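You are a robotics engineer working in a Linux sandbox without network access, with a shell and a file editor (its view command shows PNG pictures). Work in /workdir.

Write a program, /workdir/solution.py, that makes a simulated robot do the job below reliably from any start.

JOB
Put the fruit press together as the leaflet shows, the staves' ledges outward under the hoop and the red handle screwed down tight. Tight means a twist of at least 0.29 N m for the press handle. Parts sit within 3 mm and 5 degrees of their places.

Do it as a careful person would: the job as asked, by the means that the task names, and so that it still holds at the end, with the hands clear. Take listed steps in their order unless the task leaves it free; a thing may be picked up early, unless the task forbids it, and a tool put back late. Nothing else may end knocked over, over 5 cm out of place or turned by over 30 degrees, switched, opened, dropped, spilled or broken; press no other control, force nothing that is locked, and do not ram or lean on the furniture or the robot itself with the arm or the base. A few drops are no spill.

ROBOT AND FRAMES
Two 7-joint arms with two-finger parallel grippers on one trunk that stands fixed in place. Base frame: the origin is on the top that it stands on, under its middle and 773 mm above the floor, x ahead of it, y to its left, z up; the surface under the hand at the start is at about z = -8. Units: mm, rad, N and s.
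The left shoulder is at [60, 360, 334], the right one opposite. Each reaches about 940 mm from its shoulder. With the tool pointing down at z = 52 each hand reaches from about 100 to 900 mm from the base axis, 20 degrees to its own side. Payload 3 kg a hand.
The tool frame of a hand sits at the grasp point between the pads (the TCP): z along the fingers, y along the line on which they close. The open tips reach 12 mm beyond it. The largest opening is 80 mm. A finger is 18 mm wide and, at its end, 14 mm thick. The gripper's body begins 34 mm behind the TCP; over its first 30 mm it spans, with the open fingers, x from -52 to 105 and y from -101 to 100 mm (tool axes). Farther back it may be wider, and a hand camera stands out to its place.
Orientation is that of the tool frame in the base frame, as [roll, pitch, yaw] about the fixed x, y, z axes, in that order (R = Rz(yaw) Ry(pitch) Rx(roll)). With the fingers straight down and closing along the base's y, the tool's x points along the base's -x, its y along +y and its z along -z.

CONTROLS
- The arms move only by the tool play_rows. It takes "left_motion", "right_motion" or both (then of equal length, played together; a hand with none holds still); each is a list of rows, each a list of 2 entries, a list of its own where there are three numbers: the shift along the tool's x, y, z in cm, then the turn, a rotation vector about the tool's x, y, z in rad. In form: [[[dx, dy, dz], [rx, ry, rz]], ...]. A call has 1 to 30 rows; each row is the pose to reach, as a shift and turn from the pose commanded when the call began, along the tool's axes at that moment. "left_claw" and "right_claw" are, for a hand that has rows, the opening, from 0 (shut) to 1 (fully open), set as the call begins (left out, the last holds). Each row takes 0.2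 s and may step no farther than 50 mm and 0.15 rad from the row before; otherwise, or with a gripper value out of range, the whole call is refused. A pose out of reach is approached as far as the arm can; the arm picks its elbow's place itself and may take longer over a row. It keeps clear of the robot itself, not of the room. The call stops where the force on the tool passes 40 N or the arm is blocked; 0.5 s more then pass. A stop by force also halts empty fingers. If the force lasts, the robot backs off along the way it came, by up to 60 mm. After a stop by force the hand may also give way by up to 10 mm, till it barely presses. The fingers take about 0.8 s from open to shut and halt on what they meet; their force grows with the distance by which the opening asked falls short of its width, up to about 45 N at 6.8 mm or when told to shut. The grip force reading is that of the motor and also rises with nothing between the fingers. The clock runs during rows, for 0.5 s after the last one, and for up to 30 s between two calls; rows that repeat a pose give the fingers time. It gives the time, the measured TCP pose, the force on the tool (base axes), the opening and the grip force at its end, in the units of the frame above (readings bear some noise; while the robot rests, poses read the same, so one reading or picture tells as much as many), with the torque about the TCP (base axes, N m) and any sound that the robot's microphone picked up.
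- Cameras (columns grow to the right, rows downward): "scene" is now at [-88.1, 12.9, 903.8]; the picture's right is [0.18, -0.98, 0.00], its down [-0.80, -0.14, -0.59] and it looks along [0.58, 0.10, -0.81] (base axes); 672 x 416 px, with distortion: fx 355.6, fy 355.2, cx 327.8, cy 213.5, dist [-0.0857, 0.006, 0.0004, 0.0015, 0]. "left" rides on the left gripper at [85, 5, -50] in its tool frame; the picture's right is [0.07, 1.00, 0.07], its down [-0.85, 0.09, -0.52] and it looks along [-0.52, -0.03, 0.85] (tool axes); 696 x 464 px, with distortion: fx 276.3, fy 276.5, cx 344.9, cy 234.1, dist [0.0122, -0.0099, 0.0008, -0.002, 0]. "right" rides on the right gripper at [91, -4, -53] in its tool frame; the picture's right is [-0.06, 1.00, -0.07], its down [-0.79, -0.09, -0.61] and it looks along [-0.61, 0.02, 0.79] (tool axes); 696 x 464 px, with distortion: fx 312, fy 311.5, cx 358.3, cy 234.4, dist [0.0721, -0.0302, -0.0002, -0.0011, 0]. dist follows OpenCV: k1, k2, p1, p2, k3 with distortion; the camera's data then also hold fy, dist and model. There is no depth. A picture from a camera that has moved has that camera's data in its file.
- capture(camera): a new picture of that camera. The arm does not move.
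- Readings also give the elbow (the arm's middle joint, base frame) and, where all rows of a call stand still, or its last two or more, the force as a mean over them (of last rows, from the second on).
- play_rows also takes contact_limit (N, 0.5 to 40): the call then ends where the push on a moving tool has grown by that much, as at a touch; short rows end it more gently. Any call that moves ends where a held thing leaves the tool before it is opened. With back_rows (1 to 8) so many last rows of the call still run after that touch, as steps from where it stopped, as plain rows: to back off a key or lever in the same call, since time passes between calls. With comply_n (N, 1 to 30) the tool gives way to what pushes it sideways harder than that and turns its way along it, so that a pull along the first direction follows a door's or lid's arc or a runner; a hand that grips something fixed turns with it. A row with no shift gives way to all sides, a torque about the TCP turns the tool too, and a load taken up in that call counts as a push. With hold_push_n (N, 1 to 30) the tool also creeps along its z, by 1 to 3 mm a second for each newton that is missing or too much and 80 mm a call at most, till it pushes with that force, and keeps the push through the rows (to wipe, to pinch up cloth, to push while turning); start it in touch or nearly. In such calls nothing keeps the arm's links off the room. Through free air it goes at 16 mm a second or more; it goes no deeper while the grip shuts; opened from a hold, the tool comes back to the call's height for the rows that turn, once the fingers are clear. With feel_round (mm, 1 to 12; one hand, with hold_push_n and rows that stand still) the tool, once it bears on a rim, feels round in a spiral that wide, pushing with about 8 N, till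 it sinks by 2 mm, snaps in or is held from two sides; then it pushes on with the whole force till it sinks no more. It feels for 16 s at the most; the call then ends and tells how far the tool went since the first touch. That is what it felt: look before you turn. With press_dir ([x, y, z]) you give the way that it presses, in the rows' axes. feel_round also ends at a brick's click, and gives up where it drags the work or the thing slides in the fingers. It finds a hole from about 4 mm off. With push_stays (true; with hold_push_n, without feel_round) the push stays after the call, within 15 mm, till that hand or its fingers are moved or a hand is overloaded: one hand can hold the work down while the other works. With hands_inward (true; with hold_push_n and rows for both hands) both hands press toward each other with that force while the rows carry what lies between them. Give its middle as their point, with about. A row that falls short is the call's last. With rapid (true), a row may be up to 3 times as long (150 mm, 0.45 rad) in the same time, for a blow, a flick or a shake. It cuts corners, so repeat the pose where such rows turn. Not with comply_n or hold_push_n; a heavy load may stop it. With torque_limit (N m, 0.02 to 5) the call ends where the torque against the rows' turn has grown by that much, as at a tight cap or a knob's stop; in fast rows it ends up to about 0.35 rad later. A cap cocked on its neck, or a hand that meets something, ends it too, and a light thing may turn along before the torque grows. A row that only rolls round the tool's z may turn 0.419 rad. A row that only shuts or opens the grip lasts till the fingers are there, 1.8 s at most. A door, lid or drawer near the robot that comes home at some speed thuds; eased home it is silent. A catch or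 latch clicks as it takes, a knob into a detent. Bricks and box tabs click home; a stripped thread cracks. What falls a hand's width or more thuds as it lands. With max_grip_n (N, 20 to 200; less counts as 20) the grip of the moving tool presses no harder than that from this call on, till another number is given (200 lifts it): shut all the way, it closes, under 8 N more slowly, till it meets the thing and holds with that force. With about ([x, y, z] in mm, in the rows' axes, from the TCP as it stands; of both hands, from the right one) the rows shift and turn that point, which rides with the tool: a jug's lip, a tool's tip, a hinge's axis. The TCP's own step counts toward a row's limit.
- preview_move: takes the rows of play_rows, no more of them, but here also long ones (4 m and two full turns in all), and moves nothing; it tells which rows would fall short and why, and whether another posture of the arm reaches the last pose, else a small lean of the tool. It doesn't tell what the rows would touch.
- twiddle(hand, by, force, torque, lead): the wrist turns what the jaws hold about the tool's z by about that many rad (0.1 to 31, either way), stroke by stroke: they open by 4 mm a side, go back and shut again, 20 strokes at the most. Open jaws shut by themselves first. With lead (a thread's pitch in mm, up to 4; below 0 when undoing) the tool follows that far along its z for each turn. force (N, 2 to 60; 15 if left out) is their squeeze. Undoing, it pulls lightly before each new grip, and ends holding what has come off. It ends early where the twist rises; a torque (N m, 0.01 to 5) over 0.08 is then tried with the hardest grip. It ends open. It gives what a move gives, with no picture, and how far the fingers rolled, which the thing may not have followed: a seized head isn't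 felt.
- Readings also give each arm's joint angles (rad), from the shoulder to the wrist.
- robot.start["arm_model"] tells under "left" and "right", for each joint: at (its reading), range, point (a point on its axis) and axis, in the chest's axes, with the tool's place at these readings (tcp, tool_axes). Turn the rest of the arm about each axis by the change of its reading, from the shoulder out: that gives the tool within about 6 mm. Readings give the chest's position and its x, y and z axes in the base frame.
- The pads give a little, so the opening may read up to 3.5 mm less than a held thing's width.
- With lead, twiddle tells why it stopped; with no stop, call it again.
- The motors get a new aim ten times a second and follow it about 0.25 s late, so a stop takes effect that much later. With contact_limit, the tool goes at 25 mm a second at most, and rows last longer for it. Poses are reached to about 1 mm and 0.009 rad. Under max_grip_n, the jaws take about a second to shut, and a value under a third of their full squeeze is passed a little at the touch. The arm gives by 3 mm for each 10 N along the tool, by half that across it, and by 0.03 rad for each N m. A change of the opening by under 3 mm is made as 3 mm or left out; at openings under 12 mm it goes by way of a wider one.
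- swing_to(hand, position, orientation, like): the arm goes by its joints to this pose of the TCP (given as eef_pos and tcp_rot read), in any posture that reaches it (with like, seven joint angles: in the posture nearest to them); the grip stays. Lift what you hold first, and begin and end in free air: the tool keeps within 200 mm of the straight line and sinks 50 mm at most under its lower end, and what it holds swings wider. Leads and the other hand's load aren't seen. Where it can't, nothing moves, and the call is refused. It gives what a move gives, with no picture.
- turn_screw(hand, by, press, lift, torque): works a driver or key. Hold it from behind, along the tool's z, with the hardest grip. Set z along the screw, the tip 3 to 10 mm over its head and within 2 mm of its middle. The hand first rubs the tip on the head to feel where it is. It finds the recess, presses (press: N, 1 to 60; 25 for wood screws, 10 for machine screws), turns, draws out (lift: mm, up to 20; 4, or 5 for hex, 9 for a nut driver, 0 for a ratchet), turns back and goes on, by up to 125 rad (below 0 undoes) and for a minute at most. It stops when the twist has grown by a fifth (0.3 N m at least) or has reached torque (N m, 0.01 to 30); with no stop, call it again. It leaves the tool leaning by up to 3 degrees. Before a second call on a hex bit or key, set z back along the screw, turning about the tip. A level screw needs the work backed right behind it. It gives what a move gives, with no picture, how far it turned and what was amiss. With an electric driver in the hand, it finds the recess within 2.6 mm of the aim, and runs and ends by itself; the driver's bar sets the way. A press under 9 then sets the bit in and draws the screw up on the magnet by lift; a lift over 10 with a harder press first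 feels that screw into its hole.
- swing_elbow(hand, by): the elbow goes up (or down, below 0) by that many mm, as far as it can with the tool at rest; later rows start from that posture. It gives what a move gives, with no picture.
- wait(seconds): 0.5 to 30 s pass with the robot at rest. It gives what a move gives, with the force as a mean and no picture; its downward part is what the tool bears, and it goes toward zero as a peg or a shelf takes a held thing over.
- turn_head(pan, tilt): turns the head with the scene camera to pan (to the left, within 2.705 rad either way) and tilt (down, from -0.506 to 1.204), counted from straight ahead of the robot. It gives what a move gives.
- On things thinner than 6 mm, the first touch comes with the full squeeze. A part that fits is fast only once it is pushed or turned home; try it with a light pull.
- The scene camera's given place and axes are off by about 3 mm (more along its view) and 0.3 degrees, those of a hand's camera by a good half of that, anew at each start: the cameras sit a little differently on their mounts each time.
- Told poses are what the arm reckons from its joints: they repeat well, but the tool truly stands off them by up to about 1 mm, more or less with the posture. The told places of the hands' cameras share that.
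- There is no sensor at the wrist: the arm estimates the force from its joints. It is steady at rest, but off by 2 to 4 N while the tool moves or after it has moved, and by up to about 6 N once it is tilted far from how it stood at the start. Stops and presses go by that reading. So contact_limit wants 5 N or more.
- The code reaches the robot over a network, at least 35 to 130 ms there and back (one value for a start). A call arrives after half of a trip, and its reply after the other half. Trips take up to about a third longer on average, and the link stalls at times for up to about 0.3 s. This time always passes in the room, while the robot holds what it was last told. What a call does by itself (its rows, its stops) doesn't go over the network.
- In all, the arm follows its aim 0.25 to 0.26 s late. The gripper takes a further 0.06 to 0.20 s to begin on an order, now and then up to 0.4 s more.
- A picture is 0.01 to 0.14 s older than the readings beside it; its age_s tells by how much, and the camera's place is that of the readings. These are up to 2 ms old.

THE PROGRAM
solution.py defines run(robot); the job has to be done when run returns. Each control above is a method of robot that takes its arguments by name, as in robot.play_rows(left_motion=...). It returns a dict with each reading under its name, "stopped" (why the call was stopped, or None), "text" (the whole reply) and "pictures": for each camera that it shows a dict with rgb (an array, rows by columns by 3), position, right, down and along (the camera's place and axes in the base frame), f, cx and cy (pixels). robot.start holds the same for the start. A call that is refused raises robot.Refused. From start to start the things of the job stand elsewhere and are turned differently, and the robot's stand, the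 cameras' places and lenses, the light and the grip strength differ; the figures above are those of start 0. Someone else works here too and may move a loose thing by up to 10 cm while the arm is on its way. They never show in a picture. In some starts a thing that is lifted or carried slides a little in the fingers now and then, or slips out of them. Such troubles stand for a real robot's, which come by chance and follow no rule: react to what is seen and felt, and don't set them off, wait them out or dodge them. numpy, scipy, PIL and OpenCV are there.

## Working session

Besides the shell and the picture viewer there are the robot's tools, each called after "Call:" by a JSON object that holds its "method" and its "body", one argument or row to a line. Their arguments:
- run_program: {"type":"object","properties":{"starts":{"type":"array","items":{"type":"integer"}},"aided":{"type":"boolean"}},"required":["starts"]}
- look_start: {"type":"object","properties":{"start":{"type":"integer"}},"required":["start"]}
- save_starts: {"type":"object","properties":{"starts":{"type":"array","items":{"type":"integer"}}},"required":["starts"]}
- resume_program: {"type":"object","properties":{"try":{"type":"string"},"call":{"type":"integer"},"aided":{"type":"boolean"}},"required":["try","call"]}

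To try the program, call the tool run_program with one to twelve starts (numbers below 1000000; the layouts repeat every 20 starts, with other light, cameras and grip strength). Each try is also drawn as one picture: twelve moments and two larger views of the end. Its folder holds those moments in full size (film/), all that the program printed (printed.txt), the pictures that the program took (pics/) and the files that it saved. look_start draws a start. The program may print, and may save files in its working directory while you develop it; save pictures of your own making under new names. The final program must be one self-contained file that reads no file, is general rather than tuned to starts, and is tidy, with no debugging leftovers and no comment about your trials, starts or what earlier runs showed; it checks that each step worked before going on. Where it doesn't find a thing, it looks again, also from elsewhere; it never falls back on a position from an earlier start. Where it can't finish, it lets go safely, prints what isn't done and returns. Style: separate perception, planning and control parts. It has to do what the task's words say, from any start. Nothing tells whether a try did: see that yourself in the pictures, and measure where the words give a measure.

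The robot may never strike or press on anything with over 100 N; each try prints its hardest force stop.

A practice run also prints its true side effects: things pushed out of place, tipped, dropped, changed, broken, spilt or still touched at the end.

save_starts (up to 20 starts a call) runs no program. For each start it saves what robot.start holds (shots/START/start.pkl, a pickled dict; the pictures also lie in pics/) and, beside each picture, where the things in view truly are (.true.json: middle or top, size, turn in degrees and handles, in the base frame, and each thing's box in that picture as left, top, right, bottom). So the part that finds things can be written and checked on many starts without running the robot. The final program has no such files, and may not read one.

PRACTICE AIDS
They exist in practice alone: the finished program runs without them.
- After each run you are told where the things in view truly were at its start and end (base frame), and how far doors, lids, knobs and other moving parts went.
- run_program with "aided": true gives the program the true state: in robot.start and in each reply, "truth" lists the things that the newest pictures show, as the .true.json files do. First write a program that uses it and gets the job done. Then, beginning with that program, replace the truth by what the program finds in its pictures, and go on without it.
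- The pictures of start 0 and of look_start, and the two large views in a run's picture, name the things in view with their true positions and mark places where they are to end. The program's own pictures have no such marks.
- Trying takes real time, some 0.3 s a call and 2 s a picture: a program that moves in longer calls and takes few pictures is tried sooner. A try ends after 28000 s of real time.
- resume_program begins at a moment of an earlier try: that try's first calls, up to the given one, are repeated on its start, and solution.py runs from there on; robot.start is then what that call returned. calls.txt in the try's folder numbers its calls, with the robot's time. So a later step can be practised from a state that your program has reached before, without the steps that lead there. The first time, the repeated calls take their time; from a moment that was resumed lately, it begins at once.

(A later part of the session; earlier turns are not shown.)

```bash
cd /workdir; wc -l src/*.py; cat src/a_geometry.py src/b_shapes.py
```

```text
  236 src/a_geometry.py
  143 src/b_shapes.py
  247 src/c_vision.py
  236 src/d_finding.py
  229 src/e_planning.py
  211 src/f_control.py
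  559 src/g_job.py
   82 src/z_dev.py
 1943 total
"""Puts the fruit press together: drain plate, staves, hoop, pressing plate, blocks, washer and handle.

The file has five parts: geometry (frames and the parts' shapes), perception (finding shapes in the
hand cameras' pictures), planning (grasps and free places), control (moving one arm) and the job.
Lengths are in mm, angles in rad, all in the base frame unless a name says otherwise.
"""
import contextlib
import copy
import functools
import itertools

import cv2
import numpy as np
from scipy.spatial.transform import Rotation

# ======================================================================================================
# Geometry
# ======================================================================================================

X, Y, Z = np.eye(3)


def turn(vector):
    """The rotation matrix (or matrices) of a rotation vector."""
    return Rotation.from_rotvec(vector).as_matrix()


def rotvec(matrix):
    return Rotation.from_matrix(matrix).as_rotvec()


def norm(vector):
    return np.linalg.norm(vector, axis=-1)


def unit(vector):
    return vector / (norm(vector)[..., None] + 1e-9)


def apart(a, b):
    """The distance of two places as seen from above."""
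    return norm((a - b)[..., :2])


def heading(vector):
    return np.arctan2(vector[1], vector[0])


def level(angle):
    """The horizontal unit vector (or vectors) with this heading."""
    return np.stack([np.cos(angle), np.sin(angle), 0 * np.cos(angle)], -1)


def wrap(angle):
    return (angle + np.pi) % (2 * np.pi) - np.pi


def angle_between(a, b):
    return np.arctan2(norm(np.cross(a, b)), a @ b)


def swing(a, b):
    """The smallest rotation that takes direction a to direction b."""
    return turn(unit(np.cross(a, b)) * angle_between(a, b))


class Pose:
    """A rigid placement: origin p and axes R (as columns)."""

    def __init__(self, p=(0, 0, 0), R=None):
        self.p = np.array(p, float)
        self.R = np.eye(3) if R is None else np.array(R, float)
        self.x, self.y, self.z = self.R.T

    def __call__(self, points):
        return np.asarray(points, float) @ self.R.T + self.p

    def __matmul__(self, other):
        return Pose(self(other.p), self.R @ other.R)

    def local(self, points):
        return (points - self.p) @ self.R

    def inverse(self):
        return Pose(-self.p @ self.R, self.R.T)

    def shifted(self, shift):
        return Pose(self.p + shift, self.R)

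    def turned(self, rotation, about):
        return Pose(about + rotation @ (self.p - about), rotation @ self.R)


class Shape:
    """The edges by which a thing is seen and the solids (boxes, tubes round z) that it fills."""

    def __init__(self, name, height=0.0, radius=0.0):
        self.name, self.height, self.radius = name, height, radius
        self.edges = np.zeros((0, 3, 3))  # point, tangent, direction of the lighter side (0 if unknown)
        self.boxes, self.tubes, self.barrels, self.balls = [], [], [], []

    def _add(self, points, tangents, light):
        self.edges = np.concatenate([self.edges, np.stack(np.broadcast_arrays(points, tangents, light), 1)])

    def line(self, a, b, count, light=(0, 0, 0)):
        a, b = np.array(a, float), np.array(b, float)
        self._add(a + (b - a) * np.linspace(0, 1, count + 2)[1:-1, None], unit(b - a), np.array(light, float))

    def circle(self, radius, z, count, light=0, centre=(0, 0, 0)):
        """A level circle; light is +1 where it is lighter outside and -1 where it is lighter inside."""
        out = level((np.arange(count) + 0.5) * 2 * np.pi / count)
        self._add(out * radius + z * Z + centre, np.cross(Z, out), out * light)

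    def box(self, low, high, spacing=None):
        """A solid box, with edge points about that far apart."""
        low, high = np.minimum(low, high).astype(float), np.maximum(low, high).astype(float)
        self.boxes.append((low, high))
        corners = [np.array(c) for c in itertools.product(*zip(low, high))]
        for a, b in itertools.combinations(corners, 2):
            if spacing and np.count_nonzero(a - b) == 1:
                self.line(a, b, max(1, int(norm(b - a) / spacing)))

    def tube(self, inner, outer, bottom, top, count=0):
        """A solid tube, with so many edge points on each outer rim."""
        self.tubes.append((inner, outer, bottom, top))
        if count:
            self.circle(outer, top, count)
        if count and top - bottom > 5:
            self.circle(outer, bottom, count)
            self.barrels.append((outer, bottom, top))

    def ball(self, centre, radius):
        self.balls.append((centre, radius))
        self.box(centre - 0.6 * radius, centre + 0.6 * radius)

    def edges_from(self, eye):
        """The fixed edges, and the outlines of balls and barrels as this eye has them."""
        edges = [self.edges]
        for centre, radius in self.balls:
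            sight = unit(eye - centre)
            out = level(np.arange(16) * np.pi / 8) @ swing(Z, sight).T
            edges.append(np.stack([centre + radius * out, np.cross(sight, out), 0 * out], 1))
        for radius, bottom, top in self.barrels:
            if norm(eye[:2]) > 1.3 * radius:
                heights = np.linspace(bottom, top, int((top - bottom) / 4.3) + 2)[1:-1, None] * Z
                for side in (-1, 1):
                    out = level(heading(eye) + side * np.arccos(radius / norm(eye[:2])))
                    edges.append(np.stack(np.broadcast_arrays(out * radius + heights, Z, 0 * Z), 1))
        return np.concatenate(edges)

    def edges_seen(self, eye):
        edges = self.edges_from(eye)
        return edges[~self.hides(edges[:, 0], eye, -0.1)]

    def hides(self, points, eye, margin):
        """Which of the points the solids, grown by the margin, hide from the eye."""
        ray = eye - points
        ray[np.abs(ray) < 1e-9] = 1e-9
        hidden = np.zeros(len(points), bool)
        for low, high in self.boxes:
            a, b = (low - margin - points) / ray, (high + margin - points) / ray
            hidden |= np.maximum(np.minimum(a, b).max(1), 0) < np.minimum(np.maximum(a, b).min(1), 1)
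        nearest = -(points * ray)[:, :2].sum(1) / (ray * ray)[:, :2].sum(1)
        for inner, outer, bottom, top in self.tubes:
            ends = (np.array([[bottom - margin], [top + margin]]) - points[:, 2]) / ray[:, 2]
            a, b = np.clip(np.sort(ends, 0), 0, 1)
            at_a, at_b, least = (norm((points + t[:, None] * ray)[:, :2]) for t in (a, b, np.clip(nearest, a, b)))
            hidden |= (a < b) & (least < outer + margin) & (np.maximum(at_a, at_b) > inner - margin)
        return hidden

    def cloud(self):
        """Points a few mm apart all over the solids."""
        def ticks(a, b):
            return np.linspace(a, b, int((b - a) / 7) + 2)
        points = [list(itertools.product(*map(ticks, low, high))) for low, high in self.boxes]
        for inner, outer, bottom, top in self.tubes:
            points += [r * level(ticks(0, 2 * np.pi * r) / r) + z * Z
                       for r in ticks(max(inner, 1), outer) for z in ticks(bottom, top)]
        return np.concatenate(points)

    def distance(self, points):
        """How far each point is from the solids; below 0 inside them."""
        gaps = [np.maximum(low - points, points - high) for low, high in self.boxes]
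        polar = np.c_[norm(points[:, :2]), points[:, 2]]
        gaps += [np.maximum((inner, bottom) - polar, polar - (outer, top)) for inner, outer, bottom, top in self.tubes]
        return np.min([norm(np.maximum(gap, 0)) + np.minimum(gap.max(1), 0) for gap in gaps], 0)


class Thing:
    """A shape at a pose and a scale. Its score tells how well the pictures bore it out, from 0 to 1."""

    def __init__(self, shape, pose, scale=1.0, score=0.0):
        self.shape, self.pose, self.scale, self.score = shape, pose, scale, score

    def at(self, pose):
        return Thing(self.shape, pose, self.scale, self.score)

    def world(self, points):
        return self.pose(np.asarray(points, float) * self.scale)

    def local(self, points):
        return self.pose.local(points) / self.scale

    def distance(self, points):
        return self.shape.distance(self.local(points)) * self.scale

    def rider(self, shape, seat):
        """A thing of that shape at a seat that is given in this thing's frame."""
        return Thing(shape, Pose(self.world(seat.p), self.pose.R @ seat.R), self.scale)

    @property
    def middle(self):
        return self.world(self.shape.height / 2 * Z)

    @property
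    def centred(self):
        return Pose(self.middle, self.pose.R)

    @property
    def top(self):
        return self.world(self.shape.height * Z)

    @property
    def tilt(self):
        return angle_between(self.pose.z, Z)

    @property
    def cloud(self):
        return self.world(self.shape.cloud)

    @property
    def lowest(self):
        return self.cloud[:, 2].min()


# The parts at scale 1, each with z up from its underside. The pan's x points to the spout, a stave's x
# to its ledge, the hoop's x to a lug and the handle's x along a wing.
FLOOR, RING_TOP, SPINDLE_TOP = 13.0, 30.0, 161.0
SLOTS, SLOT_RADIUS = 10, 52.0
LEDGE_TOP = 60.0
MAT_REACHES, MAT_RIM = np.array([162, 132, 162, 132]), 7.3
THREAD_PITCH = 1.5


def slot_frame(index):
    """Where a stave stands in the pan, counted to the left from the spout."""
    axes = turn((index + 0.5) * 2 * np.pi / SLOTS * Z)
    return Pose(SLOT_RADIUS * axes[:, 0] + FLOOR * Z, axes)


def pan_shape():
    pan = Shape("pan", SPINDLE_TOP, 100.0)
    for index, side in itertools.product(range(SLOTS), (-1, 1)):
        slot, z = slot_frame(index), RING_TOP - FLOOR
        pan.line(slot([4.82 * side, -13.3, z]), slot([4.82 * side, 13.3, z]), 5, side * slot.x)
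        pan.line(slot([-4.82, 13.3 * side, z]), slot([4.82, 13.3 * side, z]), 2, side * slot.y)
    pan.circle(41.9, RING_TOP, 40, 1)
    pan.circle(64.0, RING_TOP, 70, -1)
    pan.circle(83.8, 28, 70, 1)
    pan.circle(87.9, 28, 70)
    for y in (-14.6, -11.3, 11.3, 14.6):
        pan.line((88, y, 23.3), (100, y, 23.3), 4)
        pan.line((100, y, 10.4), (100, y, 23.3), 2)
    pan.line((100, -14, 10.4), (100, 14, 10.4), 6)
    for tube in ((0, 87.9, 0, FLOOR), (41.9, 64, 0, RING_TOP), (83.8, 87.9, 0, 28), (0, 5, 0, SPINDLE_TOP)):
        pan.tube(*tube)
    return pan


def slat_shape(name):
    """A stave without its ledge."""
    slat = Shape(name, 90.0, 15.0)
    slat.box((-4.4, -12.95, 0), (4.4, 12.95, 85))
    slat.box((-4.4, -11.1, 0), (4.4, 11.1, 90))
    for side in (-1, 1):
        for z in (0, 90):
            slat.line((4.4 * side, -11.1, z), (4.4 * side, 11.1, z), 10)
        for x in (-4.4, 4.4):
            slat.line((x, 12.95 * side, 1), (x, 12.95 * side, 86), 22)
        slat.line((-4.4, 11.1 * side, 90), (4.4, 11.1 * side, 90), 2)
    return slat


def stave_shape():
    stave = slat_shape("stave")
    root, tip, bottom, top = 4.4, 9.6, 52.6, 59.5
    stave.box((0, -7, bottom), (tip, 7, top))
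    for side in (-1, 1):
        for x in (root, tip):
            stave.line((x, 7 * side, bottom), (x, 7 * side, top), 1, side * Y)
        for z in (bottom, top):
            stave.line((root, 7 * side, z), (tip, 7 * side, z), 1, side * Y)
    for x in (root, tip):
        stave.line((x, -7, bottom), (x, 7, bottom), 4, -Z)
    stave.line((root, -7, top), (root, 7, top), 4, Z)
    return stave


def round_shape(name, hole, *steps):
    """A part that goes on the spindle: its hole's radius, then radius, bottom and top of each step."""
    part = Shape(name, steps[-1][2], steps[0][0])
    for radius, bottom, top in steps:
        part.tube(hole, radius, bottom, top, int(16 + radius))
    part.circle(hole, steps[0][1], 16)
    part.circle(hole, part.height, 16)
    return part


def handle_shape():
    handle = round_shape("handle", 5.25, (13.65, 0, 18))
    handle.radius = 32.6
    for side in (-1, 1):
        handle.ball(np.array([24.9 * side, 0, 10.7]), 7.7)
    handle.box((-24.9, -5, 5.7), (24.9, 5, 15.7))
    handle.box((-32.4, -1.5, 9.2), (32.4, 1.5, 12.2))
    return handle


def hoop_shape():
    hoop = Shape("hoop", 14.0, 83.8)
    hoop.tube(59.7, 62.4, 0, 14, 70)
    for z in (0, 14):
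        hoop.circle(59.7, z, 70)
    for side in (-1, 1):
        hoop.box((61.4 * side, -5.9, 0.6), (83.8 * side, 5.9, 13), 3)
    return hoop


def holder_shape():
    """One of the low frames on the staves' mat."""
    holder = Shape("holder", 12.0, 19.0)
    for side in (-1, 1):
        holder.box((5 * side, -19, 0), (10.1 * side, 19, 12))
        holder.box((-10.1, 13.8 * side, 0), (10.1, 19 * side, 12))
        for x, y, light in ((5, 13.8, side), (10.1, 19, 0)):
            holder.line((x * side, -y, 12), (x * side, y, 12), 9, light * X)
            holder.line((-x, y * side, 12), (x, y * side, 12), 4, light * Y)
    return holder


def mat_shape(reaches):
    """One of the two boards that the parts are laid out on. It reaches so far along x, y, -x and -y."""
    mat = Shape("mat", 8.0)
    mat.box((*-reaches[2:], 0), (*reaches[:2], mat.height))
    inner = (reaches - MAT_RIM)[:, None] * level(np.arange(4) * np.pi / 2) + mat.height / 2 * Z
    for side in range(4):
        mat.line(inner[side] + inner[side - 1], inner[side] + inner[side - 3], 28, level(side * np.pi / 2))
    return mat


def finger_shape(opening):
    """The two fingers and the palm in the tool frame."""
    fingers = Shape("fingers")
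    fingers.box((-24, -101, -100), (24, 101, -34))
    for side in (-1, 1):
        inner = side * opening / 2
        for half_width, thickness, back, front in ((9, 14, -6, 12), (10, 21, -20, -6), (11, 27, -36, -20)):
            fingers.box((-half_width, inner, back), (half_width, inner + side * thickness, front))
    return fingers


def hand_shape(opening):
    """Fingers, palm, connector, camera and wrist in the tool frame."""
    hand = finger_shape(opening)
    hand.box((-52, -18, -100), (0, 18, -42))
    hand.box((0, -30, -100), (108, 30, -42))
    hand.tube(0, 55, -260, -100)
    return hand


PAN, STAVE, SLAT = pan_shape(), stave_shape(), slat_shape("slat")
HOOP, HANDLE, HOLDER, MAT = hoop_shape(), handle_shape(), holder_shape(), mat_shape(MAT_REACHES)
DRAIN = round_shape("drain plate", 5.65, (40, 0, 4), (10.75, 4, 62))
PLATE = round_shape("pressing plate", 5.6, (45, 2.8, 11.8), (17.8, 11.8, 30))
BLOCK = round_shape("block", 7.4, (24.55, 0, 14))
WASHER = round_shape("washer", 6.7, (14.5, 0, 8))
```

```bash
cd /workdir; cat src/g_job.py | head -420
```

```text
# ======================================================================================================
# The job
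# ======================================================================================================

TIGHT = 0.29  # N m
ATTEMPTS = 12  # at one part


class PanMoved(Trouble):
    """The pan is not where it was last seen."""


class DeadEnd(Exception):
    """Trying again would not help."""


class Bench:
    """The two arms, of which one works at a time, and what their cameras have found on the table."""

    def __init__(self, robot):
        self.left, self.right = Arm(robot, "left"), Arm(robot, "right")
        self.arm = self.left
        self.pan = None
        self.table_heights = {}  # as each arm reckons it
        self.done, self.to_do = [], assembly_order()
        self.loose = {}  # the things that lie about, and the views in which they were found
        self.mats = {}  # on each arm's side
        self.mishaps = []  # where parts fell or were laid down again
        self.missed = []  # things that were not there at a closer look

    @property
    def idle_arm(self):
        return self.left if self.arm is self.right else self.right

    @property
    def press(self):
        return [self.pan, *(self.pan.rider(*step) for step in self.done)]

    @property
    def safe_height(self):
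        return self.pan.top[2] + 45 if self.pan else 230

    @property
    def rims(self):
        return np.reshape([mat.world(mat.shape.edges[:, 0]) for mat in self.mats.values() if mat], (-1, 3))

    def obstacles(self, but=None):
        return self.press + [thing for thing in self.loose if thing is not but]

    def wanted(self, shape):
        return sum(other is shape for other, _ in self.to_do)

    def arm_for(self, shape, place=Z):
        """The arm on the side where such parts are laid out, unless the place is well over on the other."""
        own, other = (self.right, self.left) if shape is STAVE else (self.left, self.right)
        return own if place[1] * own.side > -170 else other

    def use(self, arm):
        """Makes this the working arm, with the other one out of the way and its camera calibrated."""
        self.arm = arm
        self.idle_arm.park()
        if arm not in self.table_heights:
            self.measure_pan()
        self.pan = self.pan.at(Pose((*self.pan.pose.p[:2], self.table_heights[arm]), self.pan.pose.R))

    def look_at(self, target, facing, slant, distance):
        """The facing counts from straight ahead toward the working arm's own side."""
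        height = self.safe_height + (60 if self.arm.load else 0)
        return self.arm.look_at(target, self.arm.side * facing, slant, distance, height)

    # ---- the pan

    def pan_sightings(self):
        """Looks for the pan from one place after another; yields each rough find with its view."""
        first = self.pan.pose.p if self.pan else np.array([520.0, 0.0, -5.0])
        for shift in ((0, 0, 0), (0, 0, 0), (40, 160, 0), (40, -160, 0), (160, 0, 0)):
            view = self.look_at(first + shift, 1.57, 0.3, 420)
            pan = find_pan(view, first + shift, [self.pan.scale] if self.pan else np.arange(0.88, 1.08, 0.035))
            if pan:
                yield pan, view
        raise Trouble("the pan is not to be seen")

    def measure_pan(self):
        for pan, view in self.pan_sightings():
            views = [view] + [self.look_at(pan.world(RING_TOP * Z), *where) for where in
                              ((3.0, 0.5, 250), (1.57, 0.75, 250), (0.1, 0.45, 215), (0.1, 0.1, 400))]
            pan, mount_error = calibrate(pan, views, 0.003 if self.pan else 0.1)
            if pan.score > 0.45:
                self.pan, self.arm.mount_error, self.table_heights[self.arm] = pan, mount_error, pan.pose.p[2]
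                return

    def find_pan_again(self):
        for pan, view in self.pan_sightings():
            views = [view, self.look_at(pan.pose.p, 0.1, 0.45, 400)]
            self.pan = fit(pan, views, (5, 5, 0, 0, 0, 0.1))
            self.find_turn_of_pan(views, np.pi)
            with contextlib.suppress(PanMoved):
                self.track_pan(views)
                return

    def find_turn_of_pan(self, views, doubt):
        staves = [step for step in self.done if step[0] is STAVE]
        for angles in (np.arange(-doubt, doubt, 0.035), np.arange(-0.03, 0.03, 0.006)):
            self.pan = best_turn(self.pan, angles, views, riders=staves)

    def track_pan(self, views, held=()):
        """Brings the pan's pose up to date. Its turn shows only as long as a slot is empty."""
        spread = (5, 5, 0, 0, 0, 0.08 if self.wanted(STAVE) else 0)
        pan = fit(self.pan, views, spread, [*self.press[1:], *held], tries=400)
        if pan.score < 0.42:
            raise PanMoved("the pan is not where it was")
        self.pan = pan

    # ---- the loose parts

    def note(self, found, views):
        for thing in without_doubles(found, self.loose):
            if sum(other.shape is thing.shape and norm(other.middle - thing.middle) < 10 for other in self.missed) < 3:
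                self.loose[thing] = views

    def forget(self, thing):
        del self.loose[thing]
        self.missed.append(thing)
        self.mishaps.append(thing.middle)

    def survey(self, shape, centre):
        """Finds the parts that are laid out round the centre, either the staves or all the others."""
        self.use(self.arm_for(shape, centre))
        if shape is STAVE:
            views = [self.look_at(centre + (-30, 0, 50), facing, 0.72, 350) for facing in (0.45, -0.1)]
            found = find_standing_staves(views, self.pan, centre, self.press)
        else:
            views = [self.look_at(centre + (x, 40, 0), 0.5, slant, 380) for x, slant in ((-40, 0.1), (80, 0.3))]
            plans = [PlanView(view, centre, 380) for view in views]
            found = [part for kind in (DRAIN, HOOP, PLATE, BLOCK, WASHER, HANDLE) if self.wanted(kind)
                     for part in find_parts(kind, plans, self.pan, self.press)[:self.wanted(kind)]]
        self.mats[self.arm] = self.mats.get(self.arm) or find_mat(views, self.pan, centre)
        self.note(found, views)

    def look_round(self, shape, centre):
        """Looks at a place from four sides and finds the parts of this shape there, however they lie."""
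        self.use(self.arm_for(shape, centre))
        self.arm.straighten(self.safe_height + 60)
        centre, radius = np.r_[centre[:2], self.pan.pose.p[2]], 190
        views = [self.look_at(centre, facing, 0.45, 340) for facing in (4.2, 2.9, 1.5, 0.1)]
        for thing in [thing for thing in self.loose if apart(thing.middle, centre) < radius]:
            if refine(thing, views, (1, 1, 1, 0.02, 0.02, 0.05), self.obstacles(thing)).score < 0.42:
                del self.loose[thing]
        plans = [PlanView(view, centre, radius + 50) for view in views]
        if shape is STAVE:
            self.note(find_any_staves(views, self.pan, centre, radius, self.obstacles(), self.rims), views)
            self.note(find_parts(HOLDER, plans[1::2], self.pan, self.press, [MAT.height]), views)
        else:
            found = find_parts(shape, plans, self.pan, self.press, range(6, 110 if len(self.done) > 1 else 40, 14))
            if max([part.score for part in found], default=0) < 0.55 and shape not in (HOOP, PLATE):
                found += find_parts(shape, plans, self.pan, self.press, tilt=2.0 if shape is DRAIN else np.pi / 2)
            self.note(best_first(found)[:self.wanted(shape)], views)

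    def find(self, shape):
        """The loose parts of this shape. It looks, in more and more places, as long as none is known."""
        side = self.arm_for(shape).side
        own = [self.pan.pose.p + (x, side * y, 0) for x, y in ((0, 300), (140, 300), (-90, 330), (0, 460), (70, 130))]
        others = [self.pan.pose.p + (x, -side * y, 0) for x, y in ((0, 20), (30, 260))]
        looks = [(self.survey, own[0]), *((self.look_round, spot) for spot in self.mishaps[:-4:-1]),
                 *((self.survey, spot) for spot in own[1:]), *((self.look_round, spot) for spot in own + others)]
        while not any(thing.shape is shape for thing in self.loose):
            if not looks:
                return []
            look, spot = looks.pop(0)
            look(shape, spot)
        return [thing for thing in self.loose if thing.shape is shape]

    def look_closely(self, thing):
        """The thing's exact pose, seen from just over it. If it has not moved, the earlier views give its depth."""
        view, earlier = self.arm.look(), self.loose[thing]
        tilt = 0.15 if thing.shape is not STAVE else 0.04 * (thing.tilt > 1e-3)
        spread = np.array([5, 5, 2, tilt, tilt, 0.15 * (thing.shape in (STAVE, HOOP, HANDLE) or thing.tilt > 0.5)])
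        others = self.obstacles(thing)
        near = fit_lying(thing, [view], spread, others)
        if near.score < 0.4:
            raise Missed("it is not where it was")
        if norm(np.cross(near.top - thing.top, unit(near.top - view.pose.p))) < 3:
            spread[3:5] *= near.tilt > 1e-3
            near = refine(near, [view, *earlier], spread, others, Pose(near.middle), (3, 2, 1.5))
        earlier = earlier if norm(near.top - thing.top) < 3 else []
        over = other_way_up(near, [view, *earlier], others) if near.shape is HANDLE else None
        del self.loose[thing]
        self.loose[over or near] = earlier
        if over:
            raise Trouble("it lies the other way up")
        return near


class Job(Bench):
    """Builds the press step by step."""

    def __init__(self, robot):
        super().__init__(robot)
        self.setbacks = (Trouble, robot.Refused)
        self.failed_grasps = []
        self.strokes_left = 26
        self.brought = False  # whether the step's part has been over its seat

    # ---- taking a part

    def plan_grasps(self, thing):
        """Yields the best grasp of the arm on the thing's side and, if that is awkward, that of the other arm."""
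        own = self.arm_for(thing.shape, thing.middle)
        obstacles = [*self.obstacles(thing), *filter(None, self.mats.values())]
        for arm in sorted((self.left, self.right), key=lambda arm: arm is not own):
            grasp = best_grasp(thing, obstacles, self.pan.pose.p[2], arm.shoulder, self.failed_grasps)
            grasp.cost += 4 * (arm is not own)
            yield arm, grasp
            if grasp.cost < 8:
                return

    def take(self, things):
        """Gets one of the things into a hand, and tells whether it is held so that it can go on the press.
        Those in the pan come first, then the far ones, which hide the others from the camera."""
        def rank(option):
            thing, _, grasp = option
            in_pan = apart(thing.cloud, self.pan.pose.p).min() < 70
            return grasp.cost - thing.middle[0] / 25 + 10 * grasp.purpose - 50 * in_pan

        thing, arm, grasp = min(((thing, *plan) for thing in things for plan in self.plan_grasps(thing)), key=rank)
        if grasp.cost == np.inf:
            self.forget(thing)
            raise Trouble("the hand cannot get at it")
        self.use(arm)
        arm.straighten(self.safe_height + 60)
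        self.failed_grasps.append(grasp.pose)
        arm.travel(grasp.backed(HOVER), self.safe_height, opening=grasp.opening)
        try:
            on_thing = thing.pose.inverse() @ grasp.pose
            thing = self.look_closely(thing)
            grasp.pose = thing.pose @ on_thing
            arm.grip(thing, grasp)
        except Missed:
            self.forget(thing)
            raise
        self.failed_grasps.pop()
        del self.loose[thing]
        if grasp.purpose == PASS_OVER:
            self.pass_over()
        elif grasp.purpose == LAY_DOWN:
            self.look_round(thing.shape, self.lay_down())
        return grasp.purpose != LAY_DOWN

    def pass_over(self):
        """Holds a stave up so that the other hand can look at it and take it by its top."""
        giver, taker = self.arm, self.idle_arm
        height = self.safe_height + 100
        giver.travel(Pose((600, 120 * giver.side, height), tool_axes(1.9 * giver.side, 0.95)), self.safe_height)
        try:
            taker.travel(giver.pose @ Pose((-85, 0, 55), [Z, -Y, X]), height, opening=80)
            views = [giver.look(), taker.look()]
            giver.held = stave = fit_offered(giver.held, views, views[0].fingers)
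            if stave.score < 0.35 or giver.pose.local(stave.top)[0] > -33:
                raise Trouble("its top does not stick out of the fingers")
            grasp = top_grasp(stave, 0, STAVE_LEAN)
            taker.travel(grasp.backed(90), height, opening=grasp.opening)
            taker.grip(stave, grasp)
            self.arm = taker
        finally:
            empty = self.idle_arm
            empty.open(50)
            empty.move(empty.aim.shifted(-90 * empty.aim.z))
            self.use(self.arm)

    def lay_down(self):
        """Sets the held part down on a free spot, and tells where."""
        arm = self.arm
        points = np.concatenate([self.rims, *(thing.cloud for thing in self.obstacles())])
        rest = resting_place(arm.pose, arm.held, arm.shoulder, self.pan, points, self.mishaps)
        self.mishaps.append(rest(arm.load.middle))
        arm.wary = True
        arm.travel(rest.shifted(25 * Z), self.safe_height + 50)
        arm.touch(rest.shifted(-(MAT.height + 1) * Z), 5, 2)
        arm.open(arm.width + 24)
        arm.move(arm.aim.shifted(-HOVER * arm.aim.z))
        return self.mishaps[-1]

    # ---- putting it in place

    def check_hold(self):
        """Looks at the held part and the pan together."""
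        self.brought = True
        view = self.arm.look()
        held = fit_held(self.arm.held, [view], self.arm.pose)
        if held.score < 0.25:
            raise Trouble("it is not seen between the fingers")
        over = other_way_up(held, [view]) if held.shape is HANDLE else None
        self.arm.held = over or held
        if over:
            raise Trouble("it is upside down")
        self.track_pan([view], [held])

    def over_seat(self, seat, z):
        """The tool pose that holds the part over its seat with its underside at z."""
        goal = self.pan.rider(self.arm.load.shape, seat).pose
        return carried_to(self.arm.pose, self.arm.held, goal.shifted((z - goal.p[2]) * Z))

    def set_stave(self, seat):
        arm, ring = self.arm, self.pan.world(RING_TOP * Z)[2]
        high = self.over_seat(seat, ring + 88)
        arm.travel(high, max(high.p[2], arm.pose.p[2]), way_round(arm.pose.p, high.p, self.pan.pose.p, 75))
        self.check_hold()
        for nudge in (0, 0, 0.5, -0.5, 0.25, -0.25, 0.9, -0.9, 0, 1.3, -1.3, 0.6, -0.6):
            arm.move(self.over_seat(seat, ring + 5), 20)
            self.check_hold()
            aim = seat @ Pose(nudge * X)
            arm.move(self.over_seat(aim, ring + 2.5))
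            arm.touch(self.over_seat(aim, ring - 4.5), 6, 1.5)
            if arm.held.pose.p[2] < ring - 1.7:
                arm.open(arm.width + 10)
                arm.move(arm.aim.shifted(15 * Z))
                return
            arm.rise(arm.pose.p[2] + 4)
        raise Trouble("it does not go into its slot")

    def set_hoop(self, seat):
        arm, tops = self.arm, self.pan.world((FLOOR + STAVE.height) * Z)[2]
        if arm.load.pose.x[0] * self.pan.rider(HOOP, seat).pose.x[1] * arm.side < 0:
            arm.held = arm.held.at(arm.held.pose @ Pose(R=turn(np.pi * Z)))  # the held lug goes to the arm's side
        high = self.over_seat(seat, self.pan.top[2] + 30)
        arm.travel(high, high.p[2])
        self.check_hold()
        for nudge in (0 * X, 0 * X, X, -X, Y, -Y):
            arm.move(self.over_seat(seat, tops + 8), 15)
            self.check_hold()
            aim = seat @ Pose(1.2 * nudge)
            arm.move(self.over_seat(aim, tops + 3))
            if arm.touch(self.over_seat(aim, tops - 5), 6, 2) < 2.5:
                self.lower_hoop(seat)
                return
        raise Trouble("it does not go over the staves")

    def lower_hoop(self, seat):
        self.arm.touch(self.over_seat(seat, self.pan.world(seat.p)[2] - 1.5), 25, 2)
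        self.arm.open(self.arm.width + 14)
        self.arm.rise(self.arm.pose.p[2] + 50)

    def shift_hoop(self, hoop, seat):
        """Takes a hoop that sits askew by its higher lug and sets it down level and centred."""
        on_pan = self.pan.pose.inverse() @ hoop.pose
        lug = max((0, np.pi), key=lambda facing: hoop.pose.R @ level(facing) @ (0, 0.01 * self.arm.side, 1))
        self.use(self.left if hoop.pose.R[1] @ level(lug) > 0 else self.right)
        grasp = top_grasp(hoop, lug, WIDE_LEAN)
        self.arm.travel(grasp.backed(HOVER), self.safe_height, opening=grasp.opening)
        self.track_pan([self.arm.look()], [hoop])
        hoop = hoop.at(self.pan.pose @ on_pan)
        self.arm.grip(hoop, top_grasp(hoop, lug, WIDE_LEAN))
        self.lower_hoop(seat)

    def thread(self, seat):
        """Lowers the held part onto the spindle as far as it or the hand can go."""
        arm, tip = self.arm, self.pan.top[2]
        high = self.over_seat(seat, tip + 22)
        high = high.turned(turn(wrap(0.6 * arm.side - facing_of(high.R)) * Z), self.pan.pose.p)
        arm.travel(high, high.p[2])
        for attempt in range(4):
            self.check_hold()
            above = self.over_seat(seat, tip + 3)
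            arm.move(above)
            depth = min(tip + 2.5 - self.pan.world(seat.p)[2], above.p[2] - (tip - 30))
            down = above.shifted(-depth * Z)
            if depth - arm.touch(down, 6, 4) < 9 and attempt:
                arm.feel_for_hole(4)
                arm.touch(arm.aim.shifted((down.p[2] - arm.aim.p[2]) * Z), 6, 4)
            if above.p[2] - arm.pose.p[2] >= 9:
                return
            arm.move(above.shifted(15 * Z))
        raise Trouble("it does not go onto the spindle")

    def stack(self, seat):
        self.thread(seat)
        self.arm.open(self.arm.width + 14)
        self.arm.rise(self.pan.top[2] + 25)

    def press_home(self, shape, seat):
        """Pushes a part down to its seat with the fingertips, as far as the palm stays over the spindle."""
        pose, opening = pressing_pose(self.pan.rider(shape, seat))
        lowest = max(pose.p[2] - 5, self.pan.top[2] - 30 if opening else -np.inf)
        self.arm.travel(pose.shifted((self.safe_height - pose.p[2]) * Z), self.safe_height, opening=opening)
        self.arm.touch(pose.shifted((lowest - pose.p[2]) * Z), 14, 4)
        self.arm.rise(self.pan.top[2] + 15)

    # ---- checking it

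    def inspect(self, shape, seat, views=()):
        """The part at its seat, as these views or else two new ones show it."""
        if not views:
            goal = self.pan.rider(shape, seat)
            facing = self.arm.side * heading(goal.pose.x) if shape is STAVE else 0.9
            views = [self.look_at(goal.top, facing + aside, 0.5, 220) for aside in (0.6, -0.6)]
        self.track_pan(views, [self.pan.rider(shape, seat)])
        return fit_seated(self.pan.rider(shape, seat), views, self.press)

    def is_placed(self, shape, seat, views=()):
        """Whether the part is on its seat. If it has caught on the way down, it is pressed home."""
        for attempt in range(4):
            part = self.inspect(shape, seat, () if attempt else views)
            if misfit(part, self.pan.rider(shape, seat)) < {HOOP: 0.45 * bool(attempt), HANDLE: 6}.get(shape, 0.85):
                break
            if attempt and part.score < 0.36:
                return False
            if attempt and shape is HOOP:
                self.shift_hoop(part, seat)
            elif attempt and shape is not HANDLE:
                self.press_home(shape, seat)
        return True

    def flaws(self):
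        """The parts, with their seats, that a last look from three sides does not find in place. The handle's
        height vouches for the stack under it."""
        views = [self.look_at(self.pan.middle, facing, 0.55, 260) for facing in (4.1, 2.1, 0.1)]
        self.track_pan(views)
        self.find_turn_of_pan(views, 0.3)
        self.track_pan(views)
        pan, *goals = self.press
```

```bash
cd /workdir; sed -n 420,560p src/g_job.py; cat src/z_dev.py
```

```text
        pan, *goals = self.press
        for goal, (shape, seat) in zip(goals, self.done):
            if shape in (STAVE, HOOP, HANDLE):
                part = fit_seated(goal, views, [pan, *(other for other in goals if other is not goal)])
                if misfit(part, goal) > 0.9:
                    yield part, seat

    # ---- screwing the handle down

    def screw_down(self, seat):
        """Turns the handle by half turns, gripping its hub between the wings, till it is tight."""
        self.use(self.left)
        arm, handle = self.arm, self.inspect(HANDLE, seat)
        end = 0.4 + wrap(2 * (heading(handle.pose.x) - 0.4)) / 2
        top, lowest = (z + FINGERTIP + 6 for z in (handle.pose.p[2], self.pan.world(seat.p)[2]))
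        arm.straighten(self.safe_height + 60)
        arm.travel(Pose((*self.pan.pose.p[:2], top + 25), tool_axes(end)), self.safe_height, opening=80)
        idle = []
        for stroke in range(self.strokes_left):
            self.strokes_left -= 1
            arm.move(Pose((*self.pan.pose.p[:2], max(lowest, top - stroke * THREAD_PITCH / 2)), tool_axes(end)), 6)
            arm.roll(1e-3 - np.pi)
            idle.append(arm.twist)
            if self.stroke(idle):
                arm.rise(self.safe_height)
                return
            self.track_pan([arm.look()], [self.pan.rider(HANDLE, seat)])
        raise DeadEnd("the handle does not get tight")

    def stroke(self, idle):
        """Half a turn of the handle; tells whether it got tight. The twist reading drifts with the arm's
        motion, so what counts is its drop as the fingers let go, and that twice. Idle readings are collected."""
        arm, left, goal, proofs = self.arm, np.pi, 0.65, 0
        arm.shut()
        arm.push(arm.aim.shifted(-4 * Z))
        snug = False
        while left > 0.02:
            wish = min(left, 0.06 if snug else np.pi / 4)
            got = arm.roll(wish, 0.03) if snug else arm.roll(wish, 0.14, torque_limit=0.45)
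            left -= max(got, 0.02)
            twist = arm.twist - np.median(idle)
            snug = snug or got < wish - 0.01 or twist > 0.38
            if not snug:
                idle.append(arm.twist)
            elif twist < goal:
                goal = max(0.45, goal - 0.007)
            else:
                loaded = arm.twist
                arm.open(80)
                proofs += loaded - arm.twist > 1.45 * TIGHT
                if proofs == 2:
                    return True
                arm.shut()
                left = max(left, 0.06)
        arm.open(80)
        return False

    # ---- the whole

    def attempt(self, shape, seat):
        """One go at a step, from wherever the last one left off. Tells whether the step is done."""
        placed = self.brought and not self.arm.load and self.is_placed(shape, seat)
        if not placed:
            self.brought = False
            if not self.pan:
                self.use(self.arm_for(shape))
            if not self.arm.load:
                things = self.find(shape)
                if not things:
                    raise DeadEnd(f"the {shape.name} is not to be found")
                if not self.take(things):
                    return False
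            {STAVE: self.set_stave, HOOP: self.set_hoop}.get(shape, self.stack)(seat)
            placed = self.is_placed(shape, seat, [self.arm.look()])
        if placed and shape is HANDLE:
            self.screw_down(seat)
        return placed

    def recover(self, shape, trouble):
        arm = self.arm
        if isinstance(trouble, Slip):
            self.mishaps.append(arm.pose.p)
            self.left.wary = self.right.wary = True
        if not arm.load:
            arm.open(arm.width + 6)
            arm.rise(self.safe_height)
        if isinstance(trouble, PanMoved):
            self.find_pan_again()
        elif isinstance(trouble, Slip):
            self.look_round(shape, self.mishaps[-1])
        elif arm.load:
            self.look_round(shape, self.lay_down())

    def step(self, shape, seat):
        self.brought, trouble = False, None
        for _ in range(ATTEMPTS):
            try:
                if trouble:
                    self.recover(shape, trouble)
                trouble = None
                if self.attempt(shape, seat):
                    return
            except self.setbacks as setback:
                trouble = setback
                print(f"{shape.name}: {trouble}")
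        raise DeadEnd(f"the {shape.name} failed {ATTEMPTS} times")

    def build(self):
        while self.to_do:
            self.step(*self.to_do[0])
            self.done.append(self.to_do.pop(0))
        flaws = dict(self.flaws())
        for part, seat in flaws.items():
            if part.shape is HOOP and part.score > 0.4:
                self.shift_hoop(part, seat)
                flaws = dict(self.flaws())
        if flaws:
            raise DeadEnd("not seen in place at the end: " + ", ".join(part.shape.name for part in flaws))

    def withdraw(self):
        """Sets down what is still held and takes the hands clear."""
        for _ in range(4):
            with contextlib.suppress(*self.setbacks):
                if self.arm.load:
                    self.lay_down()
        for arm in (self.arm, self.idle_arm):
            with contextlib.suppress(*self.setbacks):
                if not arm.load:
                    arm.open(arm.width + 10)
                arm.park()


def run(robot):
    job = Job(robot)
    try:
        job.build()
        print("The press is together and its handle is tight.")
    except (*job.setbacks, DeadEnd) as trouble:
        print(f"Stopped: {trouble}. Not done:", ", ".join(shape.name for shape, _ in job.to_do) or "the last check")
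    job.withdraw()


# ---------------------------------------------------------------- development wrapper
import pickle, sys, traceback, time as _time
np.set_printoptions(precision=2, suppress=True, linewidth=200)
_LOG = {'calls': [], 'fits': [], 'views': {}}
_TXT = []
def _say(*a):
    _TXT.append('[%d] ' % len(_LOG['calls']) + ' '.join(str(x) for x in a))
_print = print
def print(*a):
    _say('PRINT', *a); _print('[%d]' % len(_LOG['calls']), *a)
def _strip(o):
    o = dict(o); o['pictures'] = {k: {a: b for a, b in p.items() if a != 'rgb'} for k, p in o.get('pictures', {}).items()}; return o
class _Proxy:
    def __init__(s, r): s._r = r; s.start = r.start; s.Refused = r.Refused; _LOG['start'] = _strip(r.start)
    def __getattr__(s, name):
        def call(**kw):
            try: o = getattr(s._r, name)(**kw)
            except s.Refused as e:
                _LOG['calls'].append((name, kw, {'refused': str(e)})); _say('REFUSED', name, e); raise
            _LOG['calls'].append((name, kw, _strip(o)))
            if name == 'capture':
                cv2.imwrite('c%04d.png' % len(_LOG['calls']), o['pictures'][kw['camera']]['rgb'][:, :, ::-1]); _say('capture', kw['camera'])
            else:
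                h = kw.get('hand') or ('left' if 'left_motion' in kw else 'right')
                _say('  ', name[:5], h[0], len(kw.get(h + '_motion', [])), {k[-9:]: round(v, 2) for k, v in kw.items() if isinstance(v, (int, float))}, 't=%.0f' % o['clock'], o[h + '_eef_pos'], o[h + '_tcp_rot'], 'F', o[h + '_contact_force'], 'Tz', o[h + '_torque'][2], 'w', o[h + '_width'], o[h + '_finger_force'], 'q', np.round(o[h + '_joint angles'], 1).tolist(), (o['stopped'] or '')[:110])
            return o
        return call
_look = Arm.look
def _look2(s):
    v = _look(s); v.n = len(_LOG['calls']); _LOG['views'][v.n] = (s.name, s.pose.p, s.pose.R, s.width, s.mount_error.p, s.mount_error.R); return v
Arm.look = _look2
def _t(t): return (t.shape.name, t.pose.p, t.pose.R, t.scale, float(t.score))
_refine = refine
def refine(thing, views, prior, blockers=(), *a, **k):
    r = _refine(thing, views, prior, blockers, *a, **k); f = sys._getframe(1)
    if f.f_code.co_name == 'fit': f = f.f_back
    _LOG['fits'].append((len(_LOG['calls']), f.f_code.co_name, [v.n for v in views], _t(thing), _t(r), [_t(b) for b in blockers]))
    if not f.f_code.co_name.startswith(('find', 'fit_ly')) or r.score > .42:
        _say('fit', f.f_code.co_name, r.shape.name, '%.2f' % r.score, r.pose.p, 'moved', r.pose.p - thing.pose.p, 'tilt %.1f yaw %.1f' % (np.degrees(r.tilt), np.degrees(heading(r.pose.x))))
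    return r
_calibrate = calibrate
def calibrate(*a):
    p, m = _calibrate(*a); _say('CAL', p.pose.p, '%.4f %.2f %.1f' % (p.scale, p.score, np.degrees(heading(p.pose.x))), m.p, rotvec(m.R) * 1000); return p, m
_step = Job.step
def _step2(s, shape, seat):
    if len(s.done) >= _INJ['steps'] and not _LOG['start']['clock']: raise DeadEnd('dev end')
    _say('STEP', len(s.done), shape.name); _LOG['job'] = len(s.done); return _step(s, shape, seat)
Job.step = _step2
_stroke = Job.stroke
def _stroke2(s, idle):
    n = len(_LOG['calls']); r = _stroke(s, idle)
    if r:
        C = _LOG['calls']; _print('twist', [round(C[k-1][2]['left_torque'][2] - C[k][2]['left_torque'][2], 2) for k in range(n, len(C)) if C[k][1].get('left_claw') == 1])
    return r
Job.stroke = _stroke2
_grip = Arm.grip
def _grip2(s, thing, g):
    _say('GRIP', s.name, thing.shape.name, 'purpose', g.purpose, 'cost %.1f w %.1f open %.1f depth %.1f' % (g.cost, g.width, g.opening, g.depth), 'at', thing.local(g.pose.p), 'lean %.2f' % lean_of(g.pose.R)); return _grip(s, thing, g)
Arm.grip = _grip2
_INJ = {'p': {'stave': .6}, 'due': None, 'n': 0, 'max': 6, 'steps': 11}
_play = Arm._play
def _play2(s, poses, opening=None, **o):
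    if not s.load: _INJ['due'] = None
    elif _INJ['due'] is None:
        R = _INJ['rng']; _INJ['due'] = int(R.integers(2, 20)) if R.random() < _INJ['p'].get(s.load.shape.name, 0) and _INJ['n'] < _INJ['max'] and s.held.lowest < 50 else 10 ** 6
    if s.load and not o and _INJ['due'] <= len(poses):
        k = max(1, _INJ['due']); _INJ['n'] += 1; load = s.load; _play(s, poses[:k], opening); s.load = None
        _say('INJECT', load.shape.name, s.pose.p); _play(s, poses[k - 1:k], s.width + 5); s.load = load
        return _play(s, poses[k - 1:k], 0)
    if s.load: _INJ['due'] -= len(poses) if not o else -10 ** 6
    return _play(s, poses, opening, **o)
Arm._play = _play2
_run = run
def run(robot):
    t0 = _time.time(); _INJ['rng'] = np.random.default_rng(int(robot.start['pictures'].get('left', {'f': 1})['f'] * 1000))
    try: _run(_Proxy(robot))
    except Exception: _say(traceback.format_exc()); _print(traceback.format_exc()[-600:])
    finally:
        pickle.dump(_LOG, open('log.pkl', 'wb')); open('log.txt', 'w').write('\n'.join(_TXT) + '\n')
        _print('last step', _LOG.get('job'), 'calls', len(_LOG['calls']), 'real %.0f' % (_time.time() - t0))
```

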